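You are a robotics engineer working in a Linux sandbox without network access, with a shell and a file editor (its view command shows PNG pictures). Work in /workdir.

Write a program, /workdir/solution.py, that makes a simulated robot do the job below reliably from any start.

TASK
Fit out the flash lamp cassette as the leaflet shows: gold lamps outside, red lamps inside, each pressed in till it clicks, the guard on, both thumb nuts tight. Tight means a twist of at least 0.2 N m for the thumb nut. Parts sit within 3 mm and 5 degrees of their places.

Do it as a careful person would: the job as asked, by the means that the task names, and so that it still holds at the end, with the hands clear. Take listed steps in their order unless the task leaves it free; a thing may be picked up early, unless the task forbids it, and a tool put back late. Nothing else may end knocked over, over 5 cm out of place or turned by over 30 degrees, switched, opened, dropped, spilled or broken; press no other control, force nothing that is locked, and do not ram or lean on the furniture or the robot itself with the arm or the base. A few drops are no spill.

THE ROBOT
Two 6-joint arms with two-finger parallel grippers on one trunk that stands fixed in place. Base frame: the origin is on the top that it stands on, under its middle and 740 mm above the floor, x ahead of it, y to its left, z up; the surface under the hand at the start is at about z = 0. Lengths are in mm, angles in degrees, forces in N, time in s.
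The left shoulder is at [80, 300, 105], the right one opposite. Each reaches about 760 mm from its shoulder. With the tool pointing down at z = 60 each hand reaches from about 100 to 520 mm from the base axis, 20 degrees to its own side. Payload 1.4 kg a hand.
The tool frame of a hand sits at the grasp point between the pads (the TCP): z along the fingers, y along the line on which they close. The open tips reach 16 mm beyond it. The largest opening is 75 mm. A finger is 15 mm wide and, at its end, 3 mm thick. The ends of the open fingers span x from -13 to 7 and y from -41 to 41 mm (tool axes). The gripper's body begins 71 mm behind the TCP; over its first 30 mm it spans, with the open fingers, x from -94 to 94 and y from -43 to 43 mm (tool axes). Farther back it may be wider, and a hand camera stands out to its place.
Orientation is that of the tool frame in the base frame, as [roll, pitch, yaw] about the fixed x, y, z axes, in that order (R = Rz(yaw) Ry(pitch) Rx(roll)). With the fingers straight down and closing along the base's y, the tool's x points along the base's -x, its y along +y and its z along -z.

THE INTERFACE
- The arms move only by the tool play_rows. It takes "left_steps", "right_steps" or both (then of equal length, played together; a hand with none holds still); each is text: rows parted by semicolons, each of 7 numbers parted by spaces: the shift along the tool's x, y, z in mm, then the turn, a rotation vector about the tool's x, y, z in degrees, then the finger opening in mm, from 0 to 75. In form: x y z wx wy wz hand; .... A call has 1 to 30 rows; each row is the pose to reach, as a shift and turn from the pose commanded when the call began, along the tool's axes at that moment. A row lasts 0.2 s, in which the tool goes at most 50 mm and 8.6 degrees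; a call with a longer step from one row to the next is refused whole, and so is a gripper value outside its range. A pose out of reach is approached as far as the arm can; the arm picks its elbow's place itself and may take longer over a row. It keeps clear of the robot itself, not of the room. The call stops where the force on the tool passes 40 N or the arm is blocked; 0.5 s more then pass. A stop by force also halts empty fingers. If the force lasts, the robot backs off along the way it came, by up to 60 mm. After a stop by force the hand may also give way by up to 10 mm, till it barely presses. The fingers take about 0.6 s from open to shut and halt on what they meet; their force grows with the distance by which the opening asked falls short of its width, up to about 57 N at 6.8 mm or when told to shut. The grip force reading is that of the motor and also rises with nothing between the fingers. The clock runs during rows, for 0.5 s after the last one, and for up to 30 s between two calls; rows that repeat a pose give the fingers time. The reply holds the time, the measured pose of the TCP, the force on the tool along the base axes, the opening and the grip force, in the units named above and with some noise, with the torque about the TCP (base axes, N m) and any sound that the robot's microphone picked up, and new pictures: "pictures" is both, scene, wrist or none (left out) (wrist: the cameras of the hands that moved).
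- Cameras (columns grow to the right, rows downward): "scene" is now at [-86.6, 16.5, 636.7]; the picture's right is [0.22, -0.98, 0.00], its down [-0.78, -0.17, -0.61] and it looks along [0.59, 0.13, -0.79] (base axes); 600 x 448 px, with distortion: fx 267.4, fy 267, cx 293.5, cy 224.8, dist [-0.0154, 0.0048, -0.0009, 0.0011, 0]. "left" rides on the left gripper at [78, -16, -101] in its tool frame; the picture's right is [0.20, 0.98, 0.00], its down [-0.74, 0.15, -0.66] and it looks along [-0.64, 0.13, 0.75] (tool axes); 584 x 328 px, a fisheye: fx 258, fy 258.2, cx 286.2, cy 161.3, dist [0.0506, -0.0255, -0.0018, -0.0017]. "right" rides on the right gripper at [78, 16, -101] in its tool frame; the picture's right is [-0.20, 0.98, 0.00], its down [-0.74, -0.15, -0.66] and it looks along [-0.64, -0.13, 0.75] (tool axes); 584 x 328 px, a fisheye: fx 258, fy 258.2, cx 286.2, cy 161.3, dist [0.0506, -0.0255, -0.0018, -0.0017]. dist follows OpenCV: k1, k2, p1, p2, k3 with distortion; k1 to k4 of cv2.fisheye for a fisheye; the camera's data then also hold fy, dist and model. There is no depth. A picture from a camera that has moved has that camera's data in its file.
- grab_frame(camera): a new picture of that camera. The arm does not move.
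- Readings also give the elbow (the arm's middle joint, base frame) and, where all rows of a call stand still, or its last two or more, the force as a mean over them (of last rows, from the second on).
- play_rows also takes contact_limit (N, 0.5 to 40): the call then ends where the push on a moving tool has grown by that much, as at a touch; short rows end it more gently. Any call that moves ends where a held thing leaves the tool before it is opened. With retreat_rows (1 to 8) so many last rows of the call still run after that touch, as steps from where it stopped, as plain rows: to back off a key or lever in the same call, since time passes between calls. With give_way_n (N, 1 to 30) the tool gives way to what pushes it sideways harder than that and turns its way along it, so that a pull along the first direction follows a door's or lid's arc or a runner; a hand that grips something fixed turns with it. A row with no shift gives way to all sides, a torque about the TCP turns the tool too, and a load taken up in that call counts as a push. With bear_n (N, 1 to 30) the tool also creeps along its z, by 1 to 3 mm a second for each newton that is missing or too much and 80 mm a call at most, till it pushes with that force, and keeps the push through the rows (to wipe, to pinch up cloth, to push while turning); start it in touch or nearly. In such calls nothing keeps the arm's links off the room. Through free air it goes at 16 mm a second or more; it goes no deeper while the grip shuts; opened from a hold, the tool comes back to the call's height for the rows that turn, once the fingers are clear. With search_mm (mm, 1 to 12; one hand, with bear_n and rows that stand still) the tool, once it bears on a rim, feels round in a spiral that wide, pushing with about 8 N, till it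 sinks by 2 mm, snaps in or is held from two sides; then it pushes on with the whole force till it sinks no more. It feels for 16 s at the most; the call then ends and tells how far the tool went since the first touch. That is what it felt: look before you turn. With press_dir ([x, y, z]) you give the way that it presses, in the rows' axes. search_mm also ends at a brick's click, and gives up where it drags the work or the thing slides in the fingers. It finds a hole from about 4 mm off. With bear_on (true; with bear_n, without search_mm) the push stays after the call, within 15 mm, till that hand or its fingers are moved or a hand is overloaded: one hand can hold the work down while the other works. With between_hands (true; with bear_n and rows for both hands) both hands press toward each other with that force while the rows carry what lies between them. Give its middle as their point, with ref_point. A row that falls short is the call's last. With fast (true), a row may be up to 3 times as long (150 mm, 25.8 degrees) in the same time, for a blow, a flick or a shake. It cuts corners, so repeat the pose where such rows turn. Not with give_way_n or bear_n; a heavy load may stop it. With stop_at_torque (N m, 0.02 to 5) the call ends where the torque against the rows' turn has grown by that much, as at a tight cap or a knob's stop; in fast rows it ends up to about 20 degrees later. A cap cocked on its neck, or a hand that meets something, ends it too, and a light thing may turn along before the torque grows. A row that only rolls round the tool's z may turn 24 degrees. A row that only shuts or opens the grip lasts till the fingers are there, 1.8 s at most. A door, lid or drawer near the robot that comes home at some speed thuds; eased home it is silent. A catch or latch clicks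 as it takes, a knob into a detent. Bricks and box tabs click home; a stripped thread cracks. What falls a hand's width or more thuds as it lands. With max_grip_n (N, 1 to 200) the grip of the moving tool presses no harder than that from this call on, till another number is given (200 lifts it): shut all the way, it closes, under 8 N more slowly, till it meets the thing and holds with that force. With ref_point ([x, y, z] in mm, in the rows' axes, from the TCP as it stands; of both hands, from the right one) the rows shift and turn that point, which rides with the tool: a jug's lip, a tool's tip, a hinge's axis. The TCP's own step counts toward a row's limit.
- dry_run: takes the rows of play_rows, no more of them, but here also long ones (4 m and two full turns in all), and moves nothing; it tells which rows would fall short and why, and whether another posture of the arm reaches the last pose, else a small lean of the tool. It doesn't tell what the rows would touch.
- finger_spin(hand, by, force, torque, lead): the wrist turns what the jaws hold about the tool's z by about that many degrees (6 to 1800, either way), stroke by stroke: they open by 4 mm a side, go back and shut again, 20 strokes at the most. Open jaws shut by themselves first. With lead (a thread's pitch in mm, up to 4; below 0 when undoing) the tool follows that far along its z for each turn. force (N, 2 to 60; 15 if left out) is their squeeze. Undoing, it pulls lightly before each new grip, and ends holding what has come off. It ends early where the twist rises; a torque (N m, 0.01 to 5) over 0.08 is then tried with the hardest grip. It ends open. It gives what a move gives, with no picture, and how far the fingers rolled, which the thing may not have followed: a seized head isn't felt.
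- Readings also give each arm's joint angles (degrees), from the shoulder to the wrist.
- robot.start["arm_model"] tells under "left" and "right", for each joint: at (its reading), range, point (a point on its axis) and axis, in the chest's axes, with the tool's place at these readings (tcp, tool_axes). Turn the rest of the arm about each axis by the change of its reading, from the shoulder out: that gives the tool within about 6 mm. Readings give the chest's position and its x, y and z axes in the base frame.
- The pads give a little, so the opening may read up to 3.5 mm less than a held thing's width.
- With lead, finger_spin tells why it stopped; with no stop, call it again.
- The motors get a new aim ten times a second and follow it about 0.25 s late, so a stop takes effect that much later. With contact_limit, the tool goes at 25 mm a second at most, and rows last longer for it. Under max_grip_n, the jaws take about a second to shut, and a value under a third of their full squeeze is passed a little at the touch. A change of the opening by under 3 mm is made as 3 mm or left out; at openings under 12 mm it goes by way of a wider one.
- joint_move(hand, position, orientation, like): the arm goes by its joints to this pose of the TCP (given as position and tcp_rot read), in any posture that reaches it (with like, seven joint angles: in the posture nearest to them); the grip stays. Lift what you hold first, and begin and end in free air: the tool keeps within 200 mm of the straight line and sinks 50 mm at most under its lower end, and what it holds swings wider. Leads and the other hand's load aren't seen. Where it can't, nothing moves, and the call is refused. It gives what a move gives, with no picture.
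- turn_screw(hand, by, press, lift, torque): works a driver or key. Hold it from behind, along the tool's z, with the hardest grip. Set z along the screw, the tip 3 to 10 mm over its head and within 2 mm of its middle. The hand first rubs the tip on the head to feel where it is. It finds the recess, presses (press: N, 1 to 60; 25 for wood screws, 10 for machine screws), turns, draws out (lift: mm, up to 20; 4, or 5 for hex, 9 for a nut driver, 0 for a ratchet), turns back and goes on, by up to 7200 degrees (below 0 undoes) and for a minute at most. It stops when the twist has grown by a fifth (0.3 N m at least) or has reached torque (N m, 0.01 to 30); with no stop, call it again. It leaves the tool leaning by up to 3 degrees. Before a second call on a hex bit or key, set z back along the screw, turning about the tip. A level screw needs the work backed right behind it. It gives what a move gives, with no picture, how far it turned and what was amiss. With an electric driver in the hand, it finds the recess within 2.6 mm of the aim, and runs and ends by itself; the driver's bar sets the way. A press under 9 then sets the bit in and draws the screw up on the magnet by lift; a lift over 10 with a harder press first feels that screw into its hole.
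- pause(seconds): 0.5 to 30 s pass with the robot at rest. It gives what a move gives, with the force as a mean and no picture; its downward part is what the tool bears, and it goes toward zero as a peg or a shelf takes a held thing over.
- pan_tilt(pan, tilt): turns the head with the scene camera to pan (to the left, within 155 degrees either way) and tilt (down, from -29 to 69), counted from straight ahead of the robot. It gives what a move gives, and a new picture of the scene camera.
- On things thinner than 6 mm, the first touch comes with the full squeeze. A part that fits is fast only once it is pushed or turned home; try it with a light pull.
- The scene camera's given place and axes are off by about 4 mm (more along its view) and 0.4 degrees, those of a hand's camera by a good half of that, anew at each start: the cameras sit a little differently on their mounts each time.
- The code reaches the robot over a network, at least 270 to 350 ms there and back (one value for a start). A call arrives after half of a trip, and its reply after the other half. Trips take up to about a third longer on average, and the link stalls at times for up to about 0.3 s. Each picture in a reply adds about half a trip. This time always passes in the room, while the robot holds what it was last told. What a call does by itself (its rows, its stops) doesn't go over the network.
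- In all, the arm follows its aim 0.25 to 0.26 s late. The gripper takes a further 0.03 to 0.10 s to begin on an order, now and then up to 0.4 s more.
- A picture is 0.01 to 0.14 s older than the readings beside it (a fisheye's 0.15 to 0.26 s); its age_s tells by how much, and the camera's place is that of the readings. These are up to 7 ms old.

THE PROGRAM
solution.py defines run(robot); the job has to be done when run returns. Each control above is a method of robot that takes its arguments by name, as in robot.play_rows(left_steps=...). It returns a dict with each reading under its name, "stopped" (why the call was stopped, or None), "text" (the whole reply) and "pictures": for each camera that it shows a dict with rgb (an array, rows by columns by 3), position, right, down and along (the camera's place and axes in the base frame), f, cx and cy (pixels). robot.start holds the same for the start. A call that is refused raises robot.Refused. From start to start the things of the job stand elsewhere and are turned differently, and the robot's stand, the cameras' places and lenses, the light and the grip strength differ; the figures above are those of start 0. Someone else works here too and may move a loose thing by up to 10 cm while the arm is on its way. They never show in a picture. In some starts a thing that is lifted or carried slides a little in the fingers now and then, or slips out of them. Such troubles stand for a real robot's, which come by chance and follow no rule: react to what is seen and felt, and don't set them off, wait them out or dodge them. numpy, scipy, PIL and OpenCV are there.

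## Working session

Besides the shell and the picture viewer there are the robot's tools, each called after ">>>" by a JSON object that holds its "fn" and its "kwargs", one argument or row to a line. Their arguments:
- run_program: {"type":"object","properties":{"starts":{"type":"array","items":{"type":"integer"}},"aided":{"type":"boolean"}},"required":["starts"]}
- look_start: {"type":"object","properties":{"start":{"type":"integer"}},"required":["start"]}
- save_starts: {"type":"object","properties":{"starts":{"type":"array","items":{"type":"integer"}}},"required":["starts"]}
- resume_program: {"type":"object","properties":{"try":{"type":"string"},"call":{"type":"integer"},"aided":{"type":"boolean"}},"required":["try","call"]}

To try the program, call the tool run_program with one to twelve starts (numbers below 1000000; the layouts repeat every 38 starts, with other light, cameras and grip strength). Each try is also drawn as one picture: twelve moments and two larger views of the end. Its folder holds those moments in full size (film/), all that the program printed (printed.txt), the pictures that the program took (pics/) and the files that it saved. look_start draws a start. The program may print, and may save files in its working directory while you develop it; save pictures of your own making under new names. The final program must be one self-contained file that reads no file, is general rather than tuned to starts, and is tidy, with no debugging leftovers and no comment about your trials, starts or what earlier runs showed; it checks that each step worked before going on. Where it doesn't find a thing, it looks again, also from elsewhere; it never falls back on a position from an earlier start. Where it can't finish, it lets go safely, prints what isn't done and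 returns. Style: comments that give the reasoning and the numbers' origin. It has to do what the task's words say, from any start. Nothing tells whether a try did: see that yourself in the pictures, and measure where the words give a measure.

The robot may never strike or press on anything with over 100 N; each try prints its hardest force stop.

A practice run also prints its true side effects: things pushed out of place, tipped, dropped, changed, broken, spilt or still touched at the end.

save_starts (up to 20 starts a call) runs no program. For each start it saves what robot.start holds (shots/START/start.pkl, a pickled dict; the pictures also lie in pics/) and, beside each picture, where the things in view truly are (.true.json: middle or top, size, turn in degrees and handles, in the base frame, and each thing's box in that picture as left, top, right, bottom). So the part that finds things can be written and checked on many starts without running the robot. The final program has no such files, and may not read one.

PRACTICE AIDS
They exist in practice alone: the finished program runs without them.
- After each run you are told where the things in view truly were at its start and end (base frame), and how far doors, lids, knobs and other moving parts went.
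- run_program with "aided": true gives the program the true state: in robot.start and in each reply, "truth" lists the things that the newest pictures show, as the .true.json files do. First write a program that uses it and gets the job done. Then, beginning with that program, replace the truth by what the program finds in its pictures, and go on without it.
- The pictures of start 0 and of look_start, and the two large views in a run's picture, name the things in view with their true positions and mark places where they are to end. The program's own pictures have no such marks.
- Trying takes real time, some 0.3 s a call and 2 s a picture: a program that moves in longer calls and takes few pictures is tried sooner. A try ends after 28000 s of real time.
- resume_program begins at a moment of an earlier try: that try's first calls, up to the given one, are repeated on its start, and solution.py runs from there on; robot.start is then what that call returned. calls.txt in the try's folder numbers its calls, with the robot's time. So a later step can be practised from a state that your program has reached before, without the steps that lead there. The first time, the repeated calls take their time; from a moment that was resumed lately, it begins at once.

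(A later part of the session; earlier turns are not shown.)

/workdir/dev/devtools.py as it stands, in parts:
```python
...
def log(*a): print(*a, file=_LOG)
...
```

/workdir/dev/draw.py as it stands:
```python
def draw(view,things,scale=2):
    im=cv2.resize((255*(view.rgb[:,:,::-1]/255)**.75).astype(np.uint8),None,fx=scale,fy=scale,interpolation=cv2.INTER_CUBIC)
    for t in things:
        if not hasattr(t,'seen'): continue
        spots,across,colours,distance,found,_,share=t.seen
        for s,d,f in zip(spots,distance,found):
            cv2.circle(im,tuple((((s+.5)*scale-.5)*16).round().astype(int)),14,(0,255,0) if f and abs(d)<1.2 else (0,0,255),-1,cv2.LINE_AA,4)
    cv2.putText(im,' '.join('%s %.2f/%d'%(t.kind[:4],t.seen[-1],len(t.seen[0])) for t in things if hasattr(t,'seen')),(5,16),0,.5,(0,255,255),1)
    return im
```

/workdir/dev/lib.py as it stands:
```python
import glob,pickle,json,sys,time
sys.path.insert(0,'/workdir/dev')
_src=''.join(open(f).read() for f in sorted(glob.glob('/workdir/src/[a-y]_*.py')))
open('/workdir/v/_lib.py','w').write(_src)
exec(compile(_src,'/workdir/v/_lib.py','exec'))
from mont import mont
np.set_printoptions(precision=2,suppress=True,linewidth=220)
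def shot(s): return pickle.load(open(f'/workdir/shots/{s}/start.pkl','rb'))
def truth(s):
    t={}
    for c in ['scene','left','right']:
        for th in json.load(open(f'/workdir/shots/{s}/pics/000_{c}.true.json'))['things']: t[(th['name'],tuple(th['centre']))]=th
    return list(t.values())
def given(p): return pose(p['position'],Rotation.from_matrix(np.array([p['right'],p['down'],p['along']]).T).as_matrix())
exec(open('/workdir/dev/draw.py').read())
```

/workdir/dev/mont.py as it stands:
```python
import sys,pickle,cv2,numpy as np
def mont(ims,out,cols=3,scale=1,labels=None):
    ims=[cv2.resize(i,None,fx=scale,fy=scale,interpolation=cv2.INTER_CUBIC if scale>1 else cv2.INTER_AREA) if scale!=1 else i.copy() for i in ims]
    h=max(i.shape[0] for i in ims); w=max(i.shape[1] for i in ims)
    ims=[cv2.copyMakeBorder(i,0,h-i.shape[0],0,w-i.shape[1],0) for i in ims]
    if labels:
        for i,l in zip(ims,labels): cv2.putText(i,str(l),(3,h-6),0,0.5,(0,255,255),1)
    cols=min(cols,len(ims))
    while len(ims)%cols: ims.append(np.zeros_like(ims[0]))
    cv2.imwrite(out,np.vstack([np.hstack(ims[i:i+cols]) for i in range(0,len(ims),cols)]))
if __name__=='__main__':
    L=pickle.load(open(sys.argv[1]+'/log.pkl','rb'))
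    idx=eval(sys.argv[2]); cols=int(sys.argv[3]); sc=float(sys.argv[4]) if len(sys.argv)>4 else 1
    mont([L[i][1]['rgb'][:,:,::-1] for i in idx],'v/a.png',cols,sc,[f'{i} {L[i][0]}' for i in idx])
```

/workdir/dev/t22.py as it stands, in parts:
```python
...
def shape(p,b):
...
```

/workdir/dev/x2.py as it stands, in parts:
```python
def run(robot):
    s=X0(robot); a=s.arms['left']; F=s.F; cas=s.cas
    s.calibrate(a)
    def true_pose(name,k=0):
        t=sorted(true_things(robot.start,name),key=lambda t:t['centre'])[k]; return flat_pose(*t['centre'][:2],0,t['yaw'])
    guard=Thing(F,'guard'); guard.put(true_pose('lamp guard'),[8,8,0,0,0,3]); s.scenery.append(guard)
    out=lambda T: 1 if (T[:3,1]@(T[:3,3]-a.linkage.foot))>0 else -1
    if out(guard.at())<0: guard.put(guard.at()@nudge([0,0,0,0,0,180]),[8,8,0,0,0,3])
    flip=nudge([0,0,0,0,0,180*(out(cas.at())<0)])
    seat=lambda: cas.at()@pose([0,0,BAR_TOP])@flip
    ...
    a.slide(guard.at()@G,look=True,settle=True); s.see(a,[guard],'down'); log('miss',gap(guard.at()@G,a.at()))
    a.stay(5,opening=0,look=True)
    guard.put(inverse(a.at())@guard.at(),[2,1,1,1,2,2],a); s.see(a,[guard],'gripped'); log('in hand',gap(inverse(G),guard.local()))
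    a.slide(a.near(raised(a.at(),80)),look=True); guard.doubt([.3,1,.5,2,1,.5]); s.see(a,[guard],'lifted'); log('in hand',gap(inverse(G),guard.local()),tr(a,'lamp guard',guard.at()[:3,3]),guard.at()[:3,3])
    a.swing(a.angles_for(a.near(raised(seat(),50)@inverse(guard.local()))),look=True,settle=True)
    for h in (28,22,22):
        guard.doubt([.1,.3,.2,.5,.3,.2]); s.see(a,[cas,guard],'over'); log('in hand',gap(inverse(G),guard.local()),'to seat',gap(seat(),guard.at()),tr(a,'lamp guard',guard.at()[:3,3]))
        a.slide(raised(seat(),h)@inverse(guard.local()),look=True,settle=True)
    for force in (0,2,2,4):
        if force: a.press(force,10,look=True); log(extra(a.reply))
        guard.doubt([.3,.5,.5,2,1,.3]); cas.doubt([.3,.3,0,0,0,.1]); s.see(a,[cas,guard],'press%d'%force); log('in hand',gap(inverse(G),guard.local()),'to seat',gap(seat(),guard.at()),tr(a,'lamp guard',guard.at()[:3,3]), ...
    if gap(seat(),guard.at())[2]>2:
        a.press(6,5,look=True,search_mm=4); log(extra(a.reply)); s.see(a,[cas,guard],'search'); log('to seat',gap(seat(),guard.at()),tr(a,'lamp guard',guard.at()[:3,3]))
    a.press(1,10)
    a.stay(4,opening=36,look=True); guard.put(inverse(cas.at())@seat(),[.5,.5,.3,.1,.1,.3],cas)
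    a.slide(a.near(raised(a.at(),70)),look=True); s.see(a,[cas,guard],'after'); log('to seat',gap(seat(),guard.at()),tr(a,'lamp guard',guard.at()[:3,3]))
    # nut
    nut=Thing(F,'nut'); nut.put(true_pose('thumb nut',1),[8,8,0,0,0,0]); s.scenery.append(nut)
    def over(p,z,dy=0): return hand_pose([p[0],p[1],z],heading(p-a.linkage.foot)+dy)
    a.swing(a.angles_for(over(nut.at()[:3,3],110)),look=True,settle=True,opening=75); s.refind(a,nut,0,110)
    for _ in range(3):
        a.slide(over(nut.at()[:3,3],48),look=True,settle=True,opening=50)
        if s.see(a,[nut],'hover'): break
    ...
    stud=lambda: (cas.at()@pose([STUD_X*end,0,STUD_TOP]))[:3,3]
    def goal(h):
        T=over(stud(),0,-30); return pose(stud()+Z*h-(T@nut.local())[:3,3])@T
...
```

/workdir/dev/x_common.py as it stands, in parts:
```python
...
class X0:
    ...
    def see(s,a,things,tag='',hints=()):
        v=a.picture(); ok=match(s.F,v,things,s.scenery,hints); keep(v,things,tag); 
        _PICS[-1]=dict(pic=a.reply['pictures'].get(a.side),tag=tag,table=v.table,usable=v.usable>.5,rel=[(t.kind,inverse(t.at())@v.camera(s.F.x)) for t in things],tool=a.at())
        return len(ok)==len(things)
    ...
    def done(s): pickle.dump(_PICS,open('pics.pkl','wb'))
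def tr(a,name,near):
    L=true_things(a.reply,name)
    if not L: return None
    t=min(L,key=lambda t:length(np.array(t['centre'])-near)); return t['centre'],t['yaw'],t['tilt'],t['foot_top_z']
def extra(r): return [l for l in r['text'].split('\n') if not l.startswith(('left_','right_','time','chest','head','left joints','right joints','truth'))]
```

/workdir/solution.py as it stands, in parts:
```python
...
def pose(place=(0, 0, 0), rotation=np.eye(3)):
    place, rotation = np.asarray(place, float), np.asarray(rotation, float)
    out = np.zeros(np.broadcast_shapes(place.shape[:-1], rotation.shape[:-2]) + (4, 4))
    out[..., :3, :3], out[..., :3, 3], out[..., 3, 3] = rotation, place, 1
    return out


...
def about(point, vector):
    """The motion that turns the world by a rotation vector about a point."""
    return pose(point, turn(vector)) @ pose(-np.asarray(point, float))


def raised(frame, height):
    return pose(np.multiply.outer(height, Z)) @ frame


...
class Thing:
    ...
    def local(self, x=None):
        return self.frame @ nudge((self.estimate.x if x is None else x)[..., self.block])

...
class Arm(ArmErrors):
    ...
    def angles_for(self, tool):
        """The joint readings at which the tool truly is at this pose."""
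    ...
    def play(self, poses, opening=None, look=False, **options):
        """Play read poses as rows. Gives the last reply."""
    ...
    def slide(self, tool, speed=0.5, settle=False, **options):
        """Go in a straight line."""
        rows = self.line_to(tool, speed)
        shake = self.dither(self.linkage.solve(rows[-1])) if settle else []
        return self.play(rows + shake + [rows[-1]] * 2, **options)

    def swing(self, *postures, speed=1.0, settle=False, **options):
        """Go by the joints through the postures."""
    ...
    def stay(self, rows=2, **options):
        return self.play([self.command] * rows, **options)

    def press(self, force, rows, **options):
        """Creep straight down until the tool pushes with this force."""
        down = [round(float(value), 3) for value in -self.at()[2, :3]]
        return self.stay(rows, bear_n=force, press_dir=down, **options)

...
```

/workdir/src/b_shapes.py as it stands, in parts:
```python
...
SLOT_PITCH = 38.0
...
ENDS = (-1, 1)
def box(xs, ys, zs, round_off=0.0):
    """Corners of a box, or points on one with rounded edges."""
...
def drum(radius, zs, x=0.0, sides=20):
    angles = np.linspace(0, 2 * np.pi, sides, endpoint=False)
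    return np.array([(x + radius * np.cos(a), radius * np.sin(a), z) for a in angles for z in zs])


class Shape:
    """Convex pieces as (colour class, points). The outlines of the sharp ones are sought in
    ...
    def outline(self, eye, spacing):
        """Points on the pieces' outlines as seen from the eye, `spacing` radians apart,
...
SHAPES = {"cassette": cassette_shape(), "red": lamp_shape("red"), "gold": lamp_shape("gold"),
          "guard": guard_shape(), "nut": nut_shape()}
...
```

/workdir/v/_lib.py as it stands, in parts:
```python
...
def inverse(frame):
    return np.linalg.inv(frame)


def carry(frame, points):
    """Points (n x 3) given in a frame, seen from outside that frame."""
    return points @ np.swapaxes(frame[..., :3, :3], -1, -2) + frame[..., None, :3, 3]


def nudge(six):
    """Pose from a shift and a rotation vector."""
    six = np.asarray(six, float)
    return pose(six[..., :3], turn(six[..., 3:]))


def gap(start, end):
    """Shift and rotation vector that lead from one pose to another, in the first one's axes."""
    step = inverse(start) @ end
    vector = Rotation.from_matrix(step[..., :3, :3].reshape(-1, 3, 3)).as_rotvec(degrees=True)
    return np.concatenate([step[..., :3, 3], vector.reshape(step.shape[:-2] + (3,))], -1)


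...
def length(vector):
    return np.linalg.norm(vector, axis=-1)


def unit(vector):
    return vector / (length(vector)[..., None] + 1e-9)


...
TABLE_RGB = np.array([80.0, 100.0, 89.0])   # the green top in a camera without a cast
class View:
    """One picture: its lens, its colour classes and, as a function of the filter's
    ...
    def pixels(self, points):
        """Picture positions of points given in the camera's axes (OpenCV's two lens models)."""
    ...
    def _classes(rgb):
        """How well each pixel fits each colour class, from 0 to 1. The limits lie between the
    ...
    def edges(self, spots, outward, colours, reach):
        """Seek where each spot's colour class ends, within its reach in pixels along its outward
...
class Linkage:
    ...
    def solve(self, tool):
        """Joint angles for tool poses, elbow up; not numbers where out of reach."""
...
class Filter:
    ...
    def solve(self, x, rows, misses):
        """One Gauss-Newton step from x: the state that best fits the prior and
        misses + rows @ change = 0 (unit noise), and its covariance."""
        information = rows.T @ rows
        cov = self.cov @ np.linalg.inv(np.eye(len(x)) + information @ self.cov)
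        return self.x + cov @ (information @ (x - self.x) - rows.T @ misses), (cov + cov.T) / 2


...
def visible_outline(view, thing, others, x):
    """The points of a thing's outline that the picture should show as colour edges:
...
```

View /workdir/v/a.png

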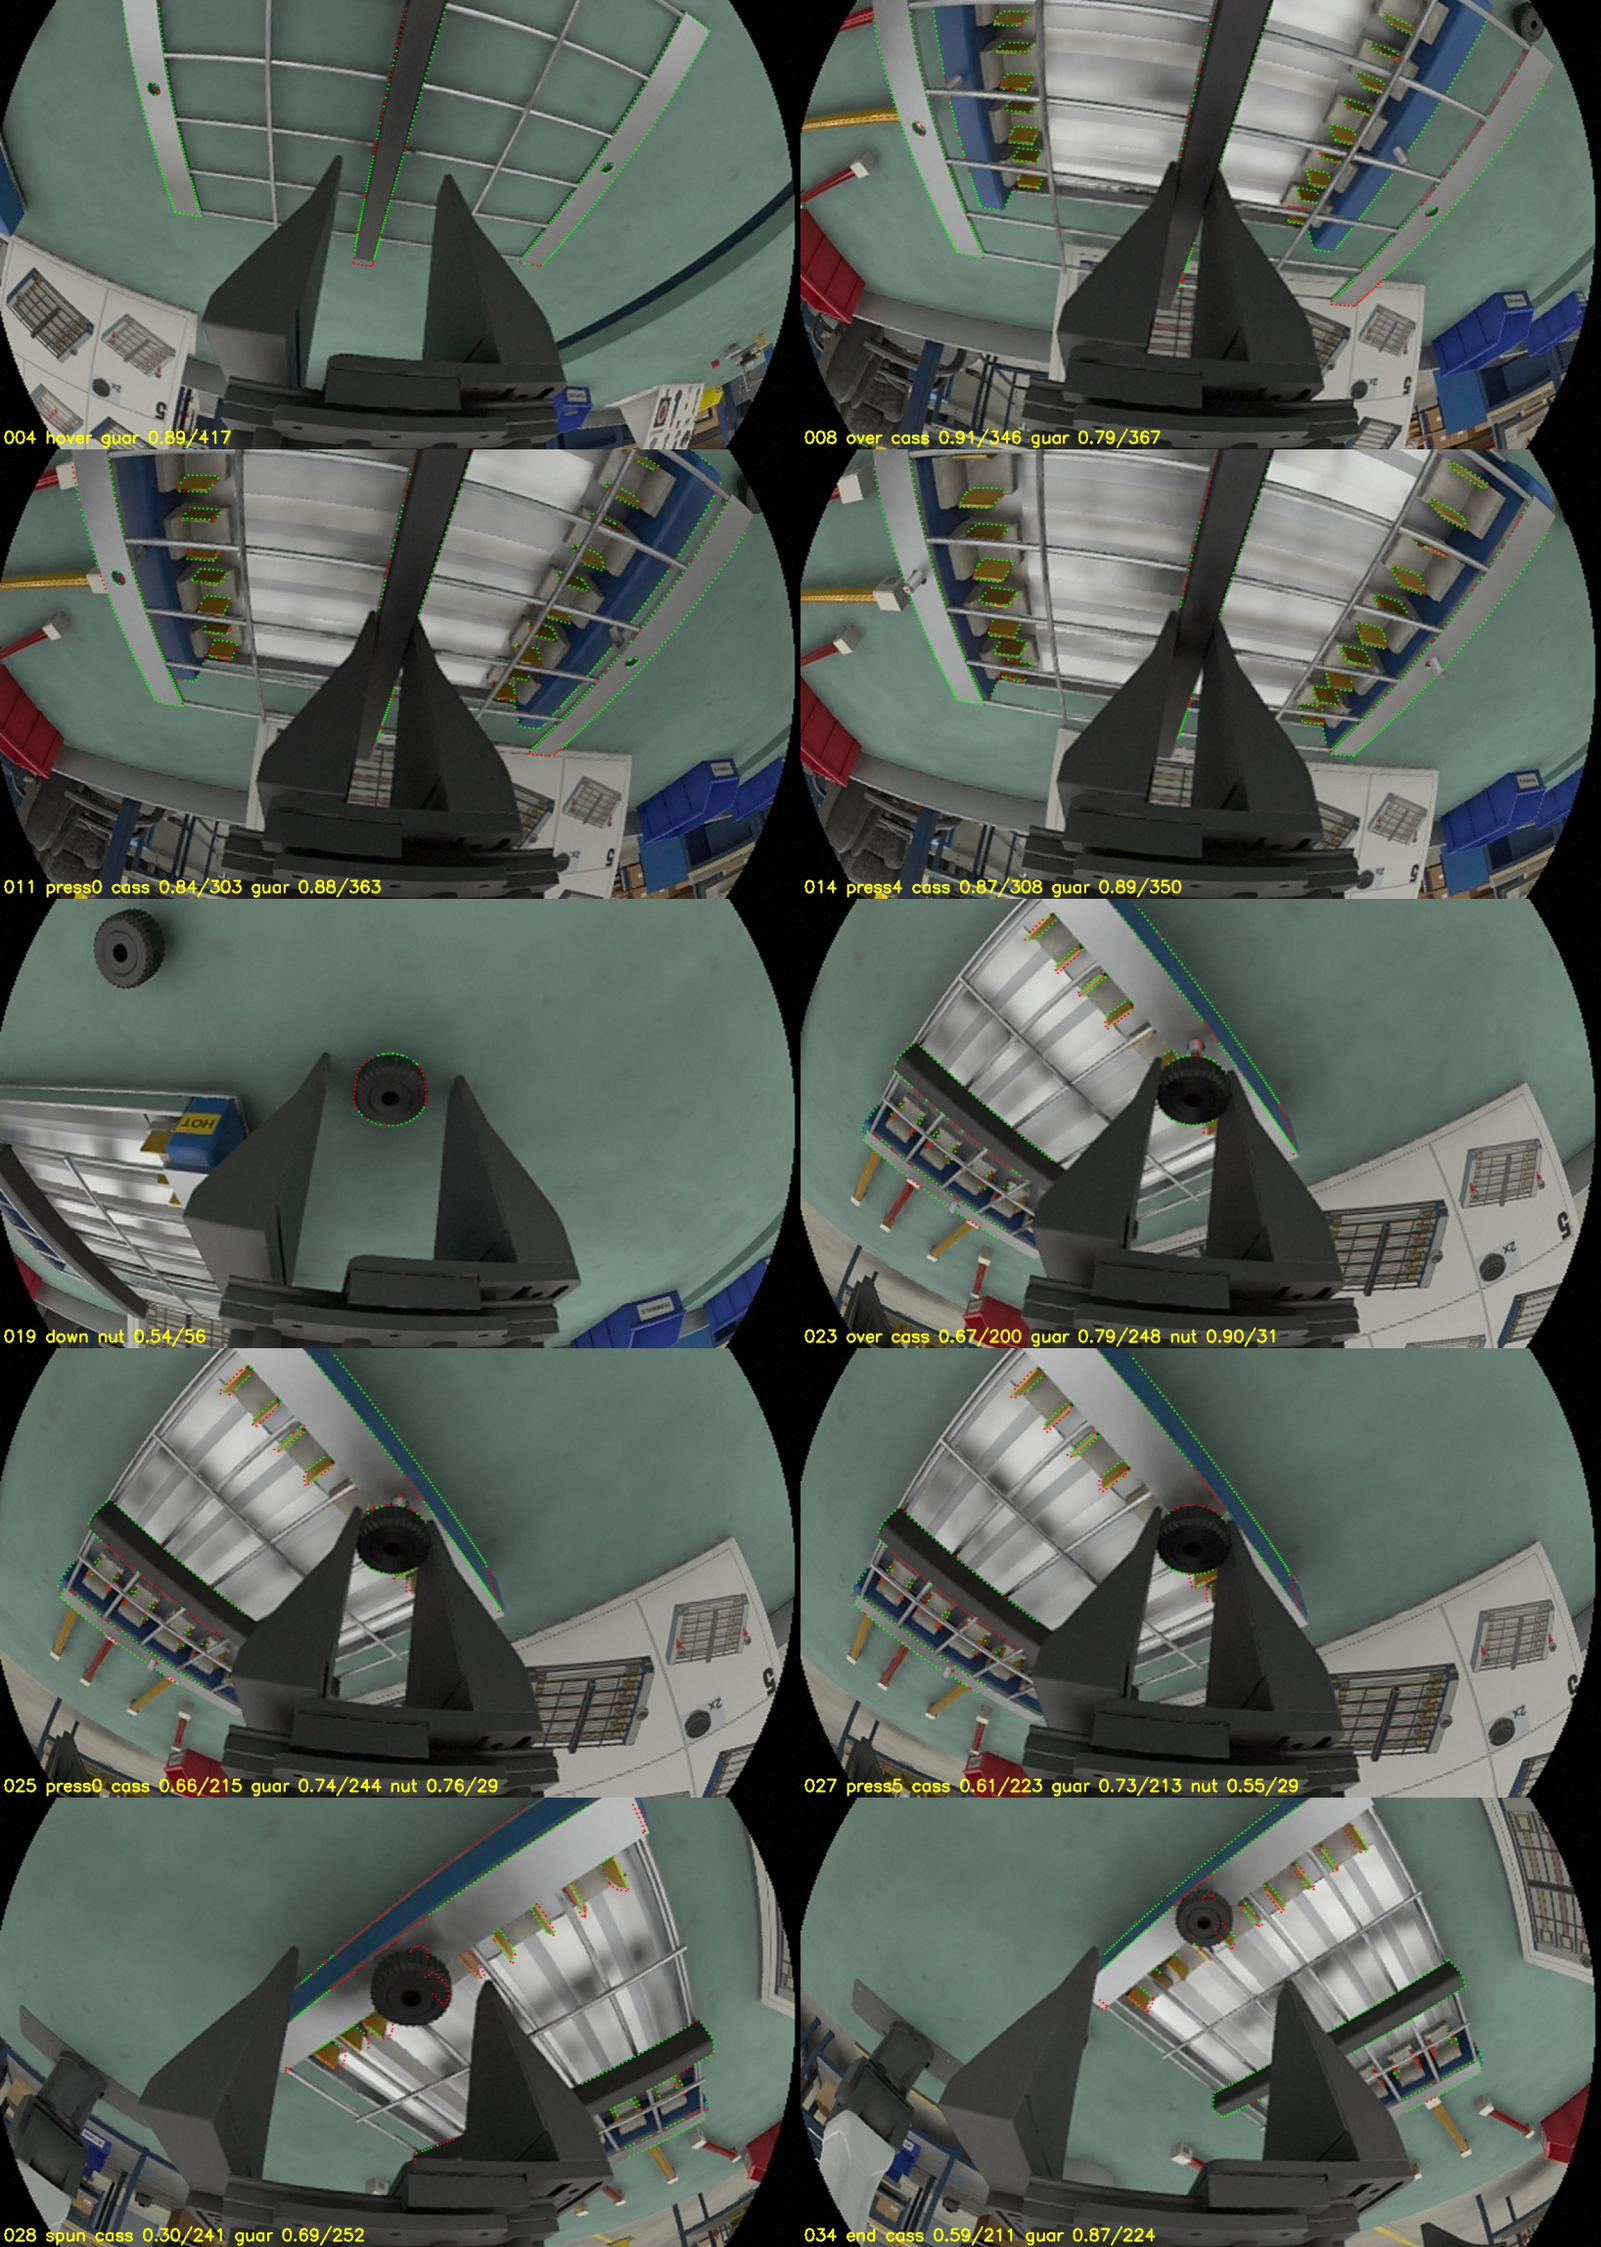

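View /workdir/runs/012_start2/film.png

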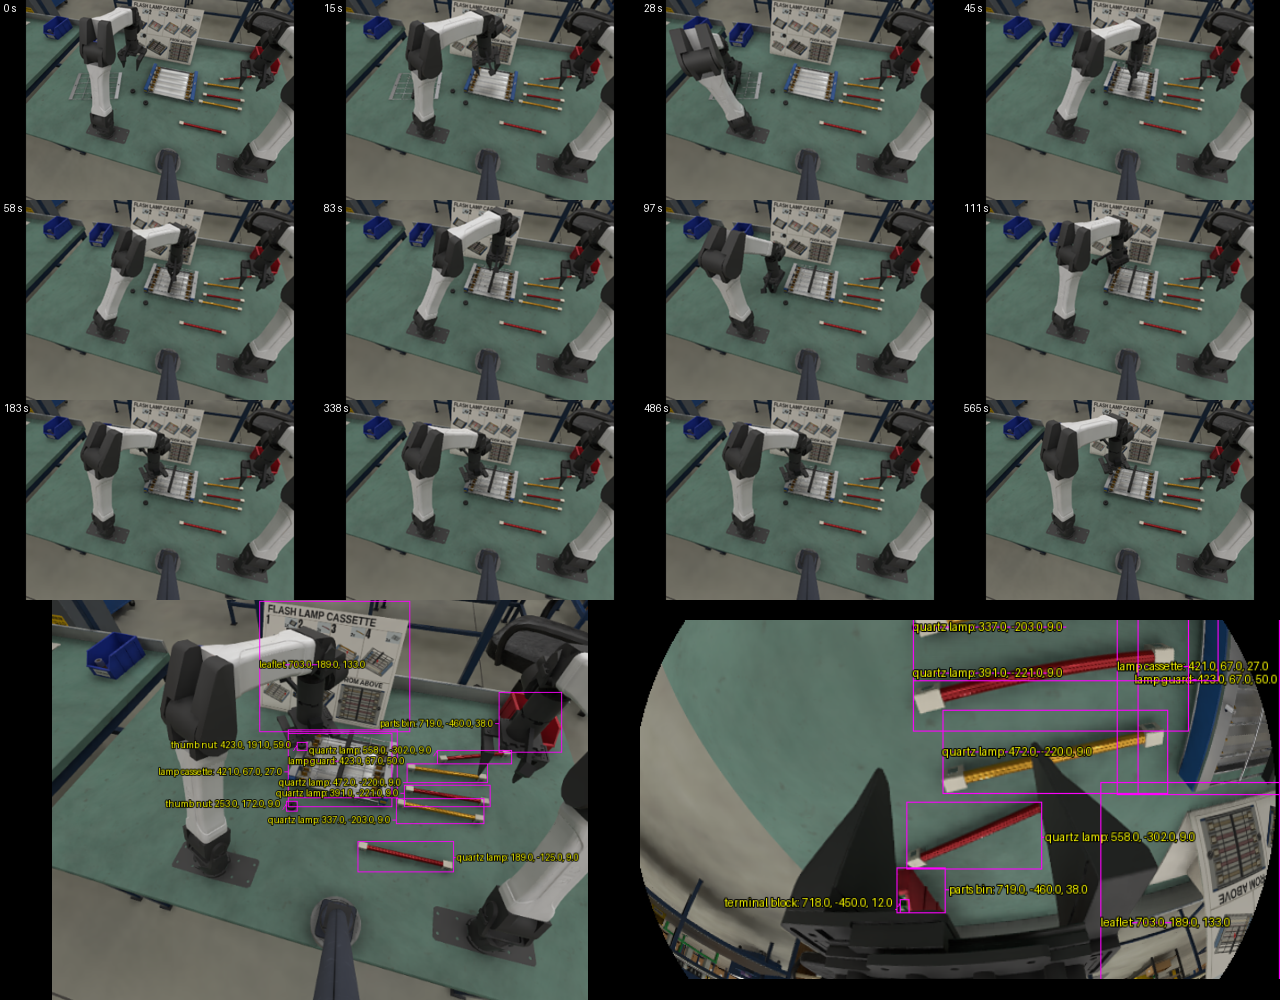

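```bash
cd /workdir && cat > dev/t25.py <<'E'
exec(open('/workdir/dev/lib.py').read())
P=pickle.load(open('runs/012_start2/pics.pkl','rb'))
ims=[]
for i,c in ((19,(286,150)),(19,(95,45)),(21,(286,150)),(23,(286,140)),(28,(300,140)),(34,(295,95)),(8,(555,25)),(14,(85,100))):
    im=P[i]['pic']['rgb']; x,y=c; y=max(y,45); x=min(x,539)
    ims.append(cv2.resize((255*(im[y-45:y+45,x-45:x+45,::-1]/255)**.5).astype(np.uint8),None,fx=5,fy=5,interpolation=cv2.INTER_CUBIC))
mont(ims,'v/a.png',4,1)
E
python3 dev/t25.py
```

```text
(no output)
```

View /workdir/v/a.png

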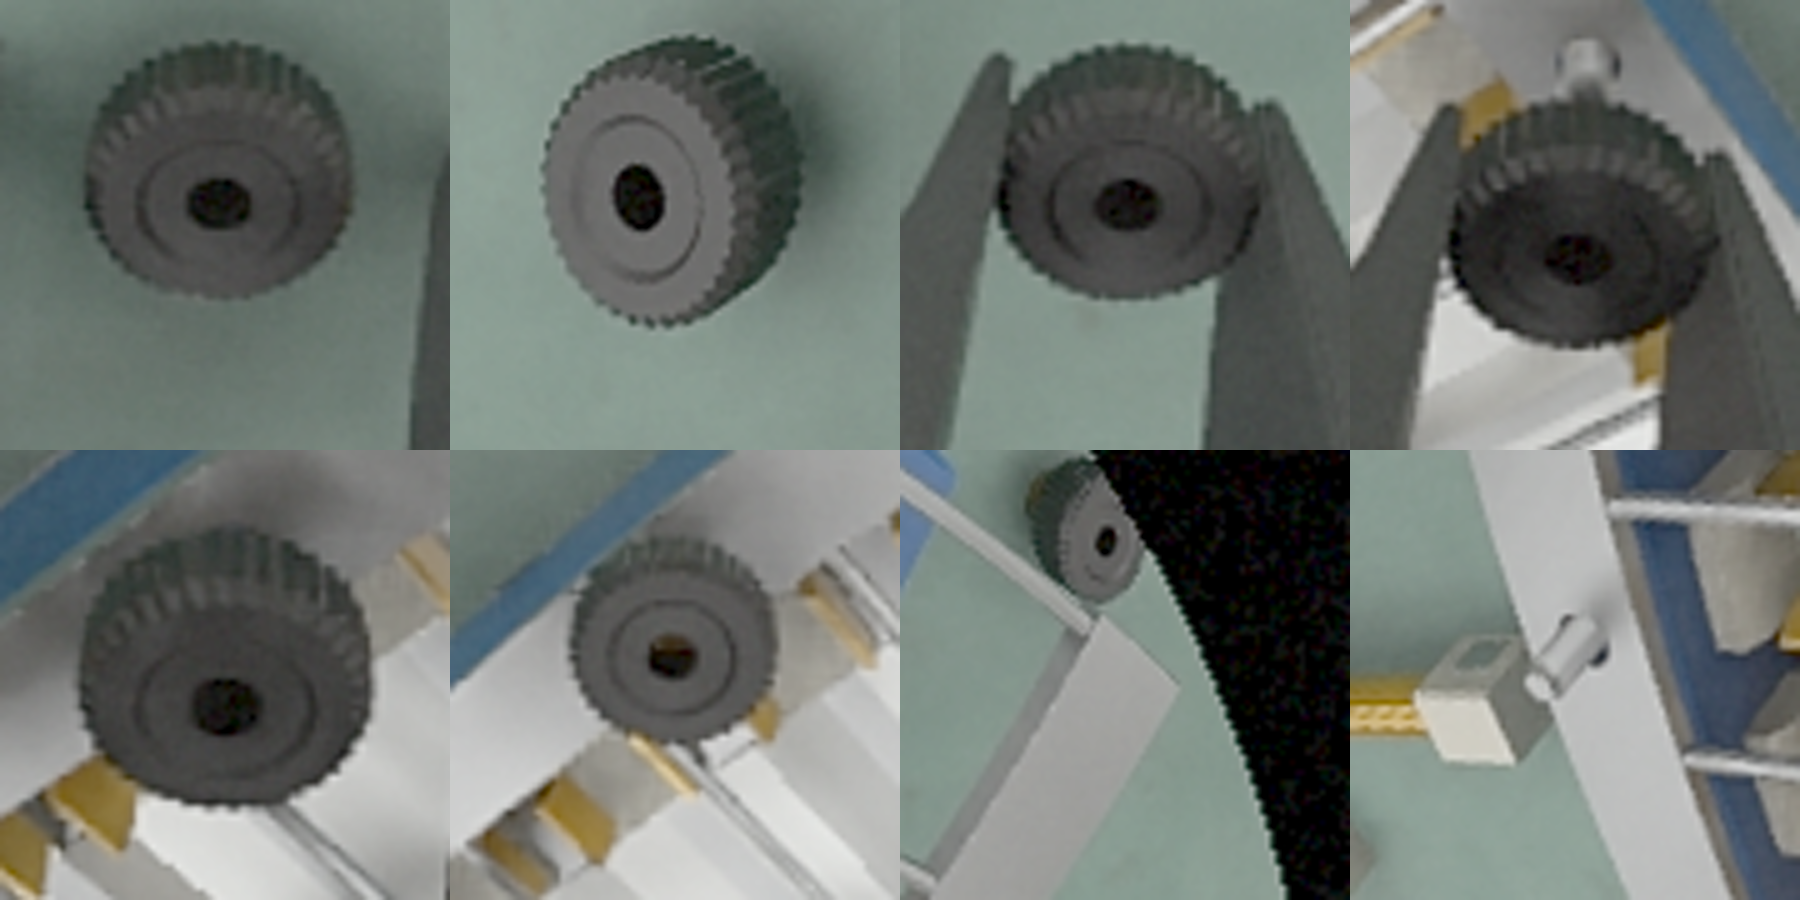

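```bash
cd /workdir && cat > dev/ba.py <<'E'
# bundle adjustment of part sizes over saved close-ups
exec(open('/workdir/dev/lib.py').read())
from scipy.spatial import cKDTree
class T0:
    def __init__(s,kind,shape,frame): s.kind,s.shape,s.frame=kind,shape,frame
    def at(s,x=None): return s.frame
def mkview(p):
    v=View.__new__(View); pic=p['pic']; v.rgb=pic['rgb'].astype(np.float32); v.focal=np.array([pic['f'],pic['fy']]); v.middle=np.array([pic['cx'],pic['cy']]); v.dist=pic['dist']; v.fisheye=True
    v.usable=p['usable'].astype(np.float32); v.table=p['table']; v.classes=v._classes(cv2.GaussianBlur(v.rgb,(0,0),.6)*TABLE_RGB/v.table); v.camera=lambda x:np.eye(4); return v
def dense(v,shape,frame):
    eye=inverse(frame)[:3,3]; pts,out,piece=shape.outline(eye,.5/258); out=out*(length(pts-eye)/258)[:,None]
    sp=v.pixels(carry(frame,pts)); al=unit(v.pixels(carry(frame,pts+np.cross(unit(pts-eye),out)))-sp); ac=v.pixels(carry(frame,pts+out))-sp
    return sp,unit(ac-al*(ac*al).sum(1,keepdims=True))
def resid(v,shape,frame,tg,ac0):
    sp,ac=dense(v,shape,frame); i=cKDTree(np.c_[sp,4*ac]).query(np.c_[tg,4*ac0])[1]; return ((sp[i]-tg)*ac[i]).sum(1)
def adjust(items,make,p0,names,sig,iters=5,first_reach=3):
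    """items: dict(v, things=[T0], kind index, prior 6); make(p)->Shape"""
    p=np.array(p0,float); sig=np.array(sig,float)
    for it in range(iters):
        shp=make(p); var=[make(p+.2*np.eye(len(p))[j]) for j in range(len(p))]
        H=np.diag(1/sig**2); g=(p-p0)/sig**2; back=[]; stats=[]
        for I in items:
            v,t=I['v'],I['t']; t.shape=shp
            pts,spots,ac,col=visible_outline(v,t,I['others'],None)
            if len(pts)<8: continue
            d,f=v.edges(spots,ac,col,np.full(len(pts),float(first_reach if it<2 else 2))); tg=(spots+ac*d[:,None])[f]; a0=ac[f]
            t.seen=(spots,ac,col,d,f,pts,(f&(abs(d)<1.2)).mean())
            if f.sum()<8: continue
            r=resid(v,shp,t.frame,tg,a0); w=1/(.4*np.sqrt(max(len(r)/60,1)*(1+(r/.7)**2)))
            sp=v.pixels(carry(t.frame@nudge(.01*np.eye(7,6,-1)),pts[f])); Jp=((sp[1:]-sp[0])*a0).sum(2).T/.01*w[:,None]
            Jd=np.clip(np.stack([(resid(v,s,t.frame,tg,a0)-r)/.2 for s in var],1),-4,4)*w[:,None]
            A=Jp.T@Jp+np.diag(1/np.array(I['prior'])**2); b=Jp.T@(r*w)+gap(I['f0'],t.frame)/np.array(I['prior'])**2; B=Jp.T@Jd; Ai=np.linalg.inv(A)
            H+=Jd.T@Jd-B.T@Ai@B; g+=Jd.T@(r*w)-B.T@Ai@b; back.append((t,Ai,b,B)); stats.append((t.seen[-1],np.median(abs(r))))
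        dp=-np.linalg.solve(H,g)*(it>0); p+=dp
        for t,Ai,b,B in back: t.frame=t.frame@nudge(-Ai@(b+B@dp))
        print(it,'share %.3f med %.3f'%tuple(np.mean(stats,0)),flush=True)
    print(*['%s %.2f±%.2f'%z for z in zip(names,p,np.sqrt(np.diag(np.linalg.inv(H))))],sep='  ')
    return p
def load(runs,kind,prior,skip=()):
    items=[]
    for run in runs:
        d=glob.glob(f'/workdir/runs/{run}*/pics.pkl')[0]
        for i,p in enumerate(pickle.load(open(d,'rb'))):
            if not p or not p['pic'] or (run,i) in skip: continue
            ts=[T0(k,SHAPES[k],inverse(r)) for k,r in p['rel']]; v=None
            for t in ts:
                if t.kind in kind: v=v or mkview(p); items.append(dict(v=v,t=t,others=[o for o in ts if o is not t],prior=prior,f0=t.frame.copy(),id=(run,i),tag=p['tag']))
    return items
E
cat > dev/t26.py <<'E'
exec(open('/workdir/dev/ba.py').read())
skip=[('012',i) for i in (15,28,29,30,31,32,33)]
def mk(p):
    x0,x1,sy,st,hh,hy,hz0,hr,hx=p
    sharp=[("dark",box((-hh,hh),(-hy,hy),(hz0,20)))]; wires=[box((-115,115),(y-1,y+1),(0,2)) for y in SLOT_PITCH*np.arange(-2.5,3)]
    for e in ENDS:
        sharp+= [("pale",box((x0*e,x1*e),(-sy,sy),(0,st))),("hole",drum(hr,(st,st+.1),hx*e,12))]; wires.append(box((60*e-1,60*e+1),(-96,96),(2,4)))
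    return Shape(sharp,[("pale",w) for w in wires])
it=load(['012'],['guard'],[3,3,3,1,1,1],skip)
adjust(it,mk,[115,135,98,1.5,6,98,4,3.6,125],'x0 x1 sy st hh hy hz0 hr hx'.split(),[2,.1,2,1,2,5,3,1,.1],7)
for I in it: print(I['id'],I['tag'],gap(I['f0'],I['t'].frame),'%.2f'%I['t'].seen[-1])
mont([draw(I['v'],[I['t']]) for I in it if I['id'][1] in (3,5,14,23,34,16)],'v/a.png',2,.7)
E
time python3 dev/t26.py
```

```text
0 share 0.837 med 0.553
1 share 0.844 med 0.461
2 share 0.868 med 0.185
3 share 0.823 med 0.173
4 share 0.859 med 0.150
5 share 0.866 med 0.131
6 share 0.836 med 0.157
x0 114.95±0.17  x1 135.06±0.08  sy 98.01±0.16  st 0.05±0.15  hh 6.33±0.02  hy 98.69±0.33  hz0 4.58±0.10  hr 3.90±0.09  hx 124.92±0.08
('012', 3) find [ 0.24  0.42  1.14 -0.41  0.1   0.22] 0.97
('012', 4) hover [ 0.33  0.19  0.95 -0.29  0.17  0.17] 0.93
('012', 5) down [ 0.42  0.31  0.98 -0.18  0.18  0.12] 0.86
('012', 6) gripped [0.29 0.53 0.8  0.15 0.13 0.04] 0.95
('012', 7) lifted [ 0.33  0.95  0.74  0.18  0.16 -0.06] 0.96
('012', 8) over [ 0.38  1.13  0.82  0.1   0.21 -0.07] 0.85
('012', 9) over [ 0.35  1.27  0.73  0.25  0.2  -0.06] 0.87
('012', 10) over [ 0.33  1.23  0.74  0.21  0.21 -0.02] 0.87
('012', 11) press0 [0.26 1.14 0.69 0.26 0.19 0.02] 0.87
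('012', 12) press2 [0.26 0.27 0.74 0.18 0.19 0.05] 0.91
('012', 13) press2 [0.26 0.36 0.8  0.09 0.19 0.06] 0.89
('012', 14) press4 [0.27 0.38 0.8  0.13 0.18 0.05] 0.91
('012', 16) after [ 0.35  1.56  1.48 -0.07  0.18  0.18] 0.91
('012', 22) over [ 2.95  0.69 -3.63 -0.16 -1.7   0.18] 0.95
('012', 23) over [ 1.39  0.62 -2.07 -0.19 -1.27 -0.03] 0.81
('012', 24) over [ 0.76  0.72 -1.38 -0.18 -1.05  0.06] 0.66
('012', 25) press0 [ 0.66  0.74 -1.16 -0.04 -0.96  0.11] 0.67
('012', 26) press2 [ 0.12  0.8  -1.   -0.33 -0.78 -0.34] 0.47
('012', 27) press5 [ 0.08  0.77 -0.99 -0.36 -0.76 -0.29] 0.47
('012', 34) end [ 0.91 -0.3  -1.2   0.2  -0.91  0.04] 0.93
real	0m6.152s
user	0m10.148s
sys	0m0.289s
```

View /workdir/v/a.png

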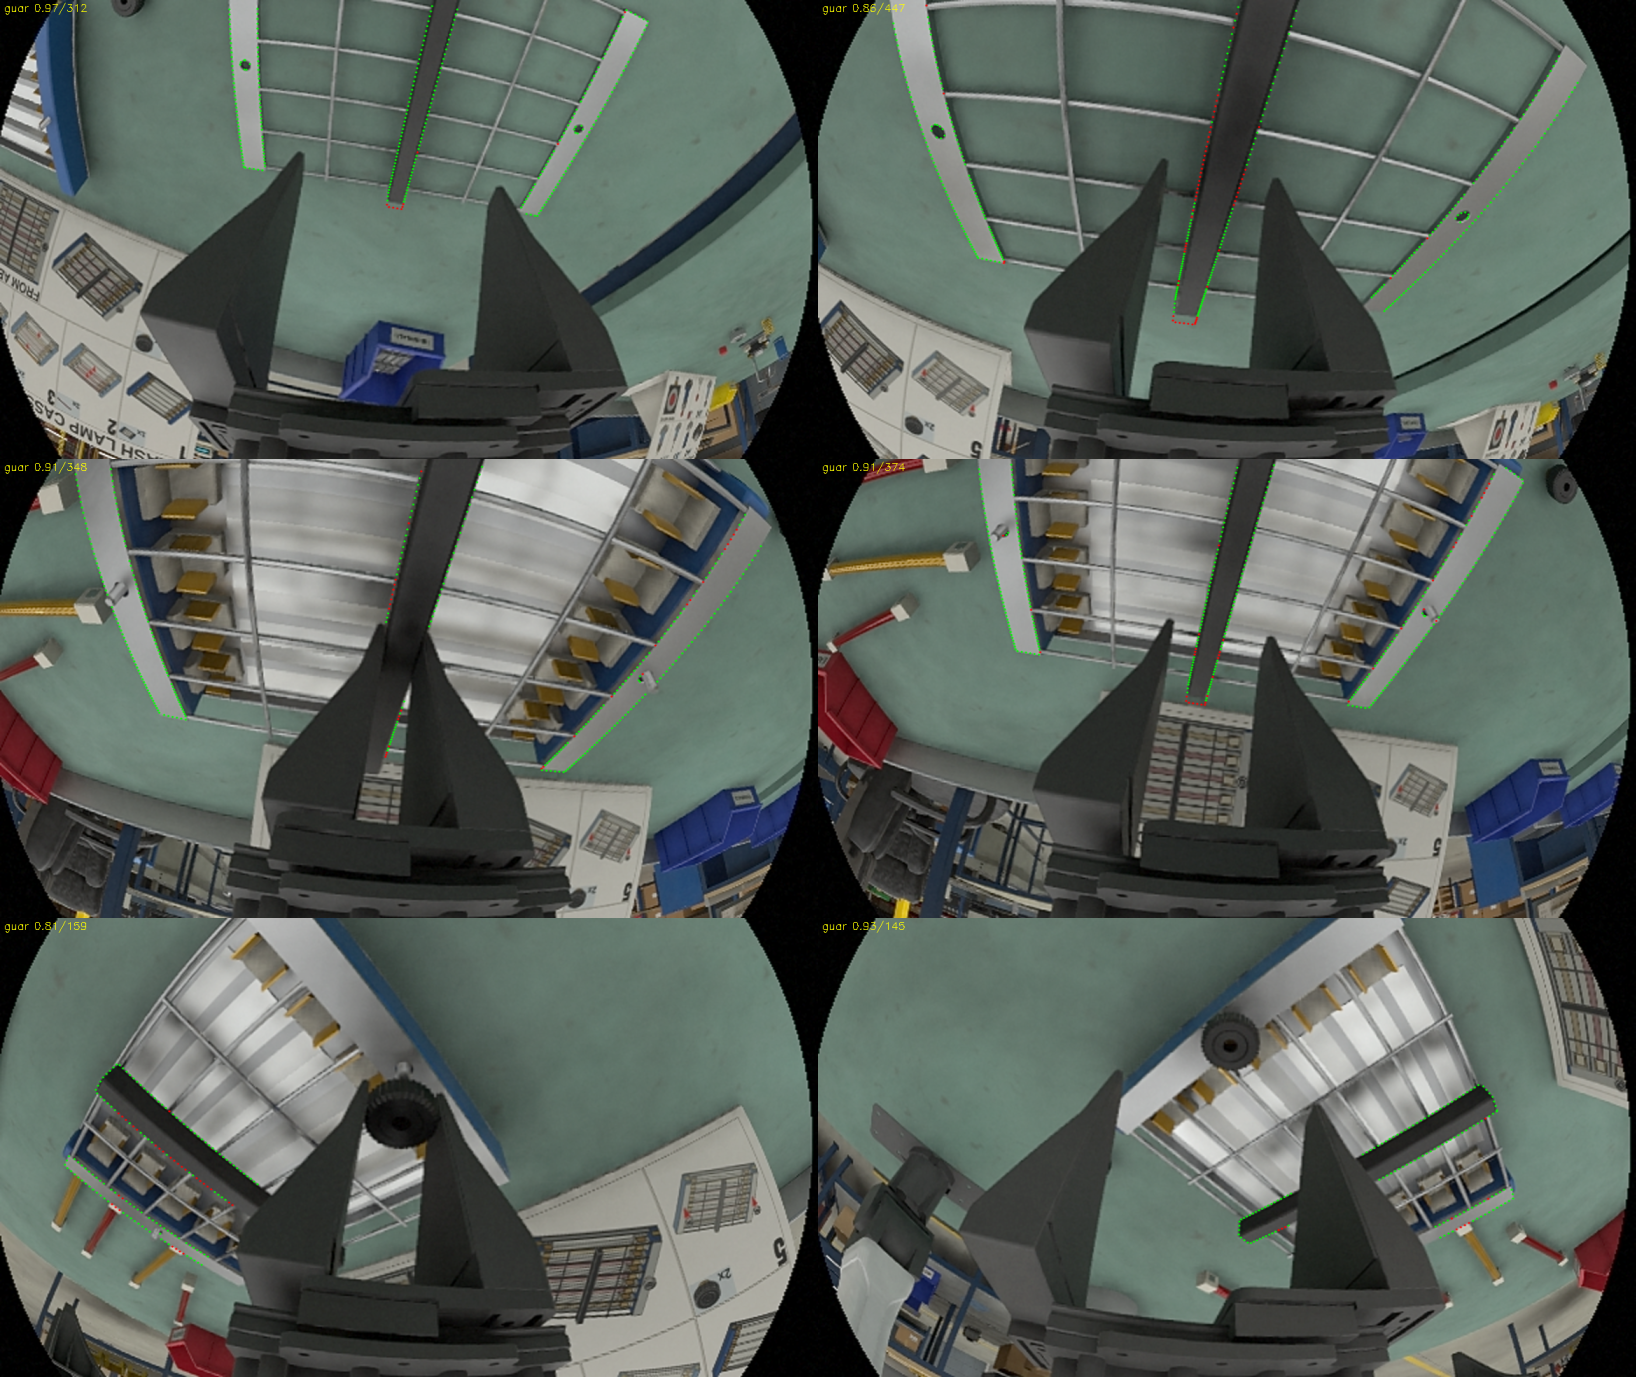

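```bash
cd /workdir && ls runs/012_start2/pics | head -8; ls runs/012_start2/pics | wc -l; du -sh runs/012_start2; df -h . | tail -1; head -5 runs/012_start2/calls.txt; sed -n 1,3p runs/012_start2/pics/001_left.json | cut -c1-600
```

```text
000_left.json
000_left.png
000_right.json
000_right.png
000_scene.json
000_scene.png
001_left.json
001_left.png
78
43M	runs/012_start2
/dev/vda        252G  2.0G   80G   3% /
1 4.2 s play_rows
2 9.3 s play_rows
3 15.1 s play_rows
4 20.4 s play_rows
5 24.5 s play_rows
{"position": [239.5, 167.3, 273.5], "right": [0.3633, 0.9295, -0.0638], "down": [0.5004, -0.1368, 0.8549], "along": [0.7859, -0.3424, -0.5148], "f": 258.0, "cx": 286.2, "cy": 161.3, "fy": 258.2, "dist": [0.0506, -0.0255, -0.0018, -0.0017], "model": "fisheye", "age_s": 0.187}
```

```bash
cd /workdir && cat >> dev/devtools.py <<'E'
class Rec:
    """Records all replies; after resume_program it first replays those of the try named in REPLAY."""
    def __init__(s, robot):
        s.r, s.Refused, s.start, s.old = robot, robot.Refused, robot.start, []
        s.out = open('rec.pkl', 'wb')
        if robot.start['time'] > 0.5:
            f = open(REPLAY, 'rb'); s.start = pickle.load(f)[1]
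            while True:
                try: rec = pickle.load(f)
                except EOFError: break
                if rec[1].get('time', 0) > robot.start['time'] + .05: break
                s.old.append(rec)
            log('replaying', len(s.old))
        pickle.dump(('start', s.start), s.out)
    def __getattr__(s, name):
        def call(**k):
            if s.old:
                n, reply = s.old.pop(0)
                if n != name: log('REPLAY MISMATCH', n, name)
                if not s.old: log('--- live from here')
            else: reply = getattr(s.r, name)(**k)
            pickle.dump((name, dict(reply), ), s.out); s.out.flush(); return reply
        return call
E
cat > dev/xb.sh <<'E'
cd /workdir; (cat src/[a-g]_*.py dev/devtools.py dev/x_common.py dev/$1.py; echo "REPLAY='$(ls -d /workdir/runs/${2:-001}* | head -1)/rec.pkl'") > solution.py
E
python3 - <<'E'
s=open('/workdir/dev/x2.py').read()
s=s.replace("    s=X0(robot);","    robot=Rec(robot); s=X0(robot);")
s=s.replace("for force in (0,2,2,4):","for force in (0,2):").replace("if gap(seat(),guard.at())[2]>2:","if gap(seat(),guard.at())[2]>6:").replace("    a.press(1,10)\n    a.stay(4,opening=36","    a.stay(4,opening=36")
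a=s.index("    def goal(h):")
s=s[:a]+'''    fix=np.zeros(3)
    def goal(h,dy=100):
        T=over(stud(),0,dy); return pose(stud()+fix+Z*h-(T@nut.local())[:3,3])@T
    a.swing(a.angles_for(goal(25)),look=True,settle=True)
    for h in (12,6):
        s.see(a,[cas,guard,nut],'over'); t=tr(a,'thumb nut',nut.at()[:3,3]); log('in hand',nut.local()[:3,3],'to stud',nut.at()[:3,3]-stud(),t)
        fix[:2]=(nut.at()[:3,3]-stud())[:2]-(np.array(t[0][:2])-(421,192))
        a.slide(goal(h),look=True,settle=True)
    for force in (0,2):
        if force: a.press(force,8,look=True); log(extra(a.reply))
        s.see(a,[cas,guard,nut],'press%d'%force); log('in hand',nut.local()[:3,3],'to stud',nut.at()[:3,3]-stud(),tr(a,'thumb nut',nut.at()[:3,3]))
    # strokes
    home=a.read.copy(); axis=(home@nut.local())[:3,3]; up=home[:3,:3]@a.at()[2,:3]
    for k in range(22):
        if k: a.stay(3,opening=0)
        start=a.command
        rows=[about(axis,-up*d)@start for d in np.arange(0,181,20.)[1:]]
        r=a.play(rows+rows[-1:],look=True,stop_at_torque=.15,fast=True); t=tr(a,'thumb nut',stud()); log(k,'nut',t,r['left_torque'],extra(r),'turned',gap(start,a.read))
        s.see(a,[cas,guard],'turned')
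        if r['stopped']: break
        a.stay(3,opening=45)
        z=t[3][0]-50 if t else 0
        a.play([raised(about(axis,-up*d)@home,z) for d in [*np.arange(160,-1,-20.),0,0]],fast=True)
    s.done()
'''
open('/workdir/dev/x3.py','w').write(s)
E
bash dev/xb.sh x3
```

```text
ls: cannot access '/workdir/runs/001*': No such file or directory
```

>>> {"fn": "run_program", "kwargs": {
  "starts": [2],
  "aided": true
}}

```text
start 2: the program ran to its end; ended at 216 s after 73 calls; force stops 0; side effects: cassette nut is still touched; picture: runs/013_start2/film.png
truly, at the start (base frame, mm): lamp cassette middle [421.0, 67.0, 27.0], turned -90.0 degrees; lamp guard middle [300.0, 484.0, 10.0], turned -74.0 degrees; quartz lamp middle [337.0, -203.0, 9.0], turned -89.0 degrees; quartz lamp middle [189.0, -125.0, 9.0], turned 91.0 degrees; quartz lamp middle [391.0, -221.0, 9.0], turned -87.0 degrees; quartz lamp middle [558.0, -302.0, 9.0], turned 112.0 degrees; quartz lamp middle [472.0, -220.0, 9.0], turned 94.0 degrees; thumb nut middle [253.0, 172.0, 9.0], turned 168.0 degrees; thumb nut middle [307.0, 264.0, 9.0], turned -12.0 degrees; leaflet middle [703.0, 189.0, 133.0], turned -92.0 degrees; terminal block middle [718.0, -450.0, 12.0], turned 91.0 degrees; parts bin middle [719.0, -460.0, 38.0], turned -86.0 degrees
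truly, at the end (base frame, mm): lamp cassette middle [421.0, 67.0, 27.0], turned -90.0 degrees; lamp guard middle [422.0, 67.0, 50.0], turned -90.0 degrees; quartz lamp middle [337.0, -203.0, 9.0], turned -89.0 degrees; quartz lamp middle [189.0, -125.0, 9.0], turned 91.0 degrees; quartz lamp middle [391.0, -221.0, 9.0], turned -87.0 degrees; quartz lamp middle [558.0, -302.0, 9.0], turned 112.0 degrees; quartz lamp middle [472.0, -220.0, 9.0], turned 94.0 degrees; thumb nut middle [253.0, 172.0, 9.0], turned 168.0 degrees; thumb nut middle [422.0, 192.0, 53.0], turned 75.0 degrees; leaflet middle [703.0, 189.0, 133.0], turned -92.0 degrees; terminal block middle [718.0, -450.0, 12.0], turned 91.0 degrees; parts bin middle [719.0, -460.0, 38.0], turned -86.0 degrees
```

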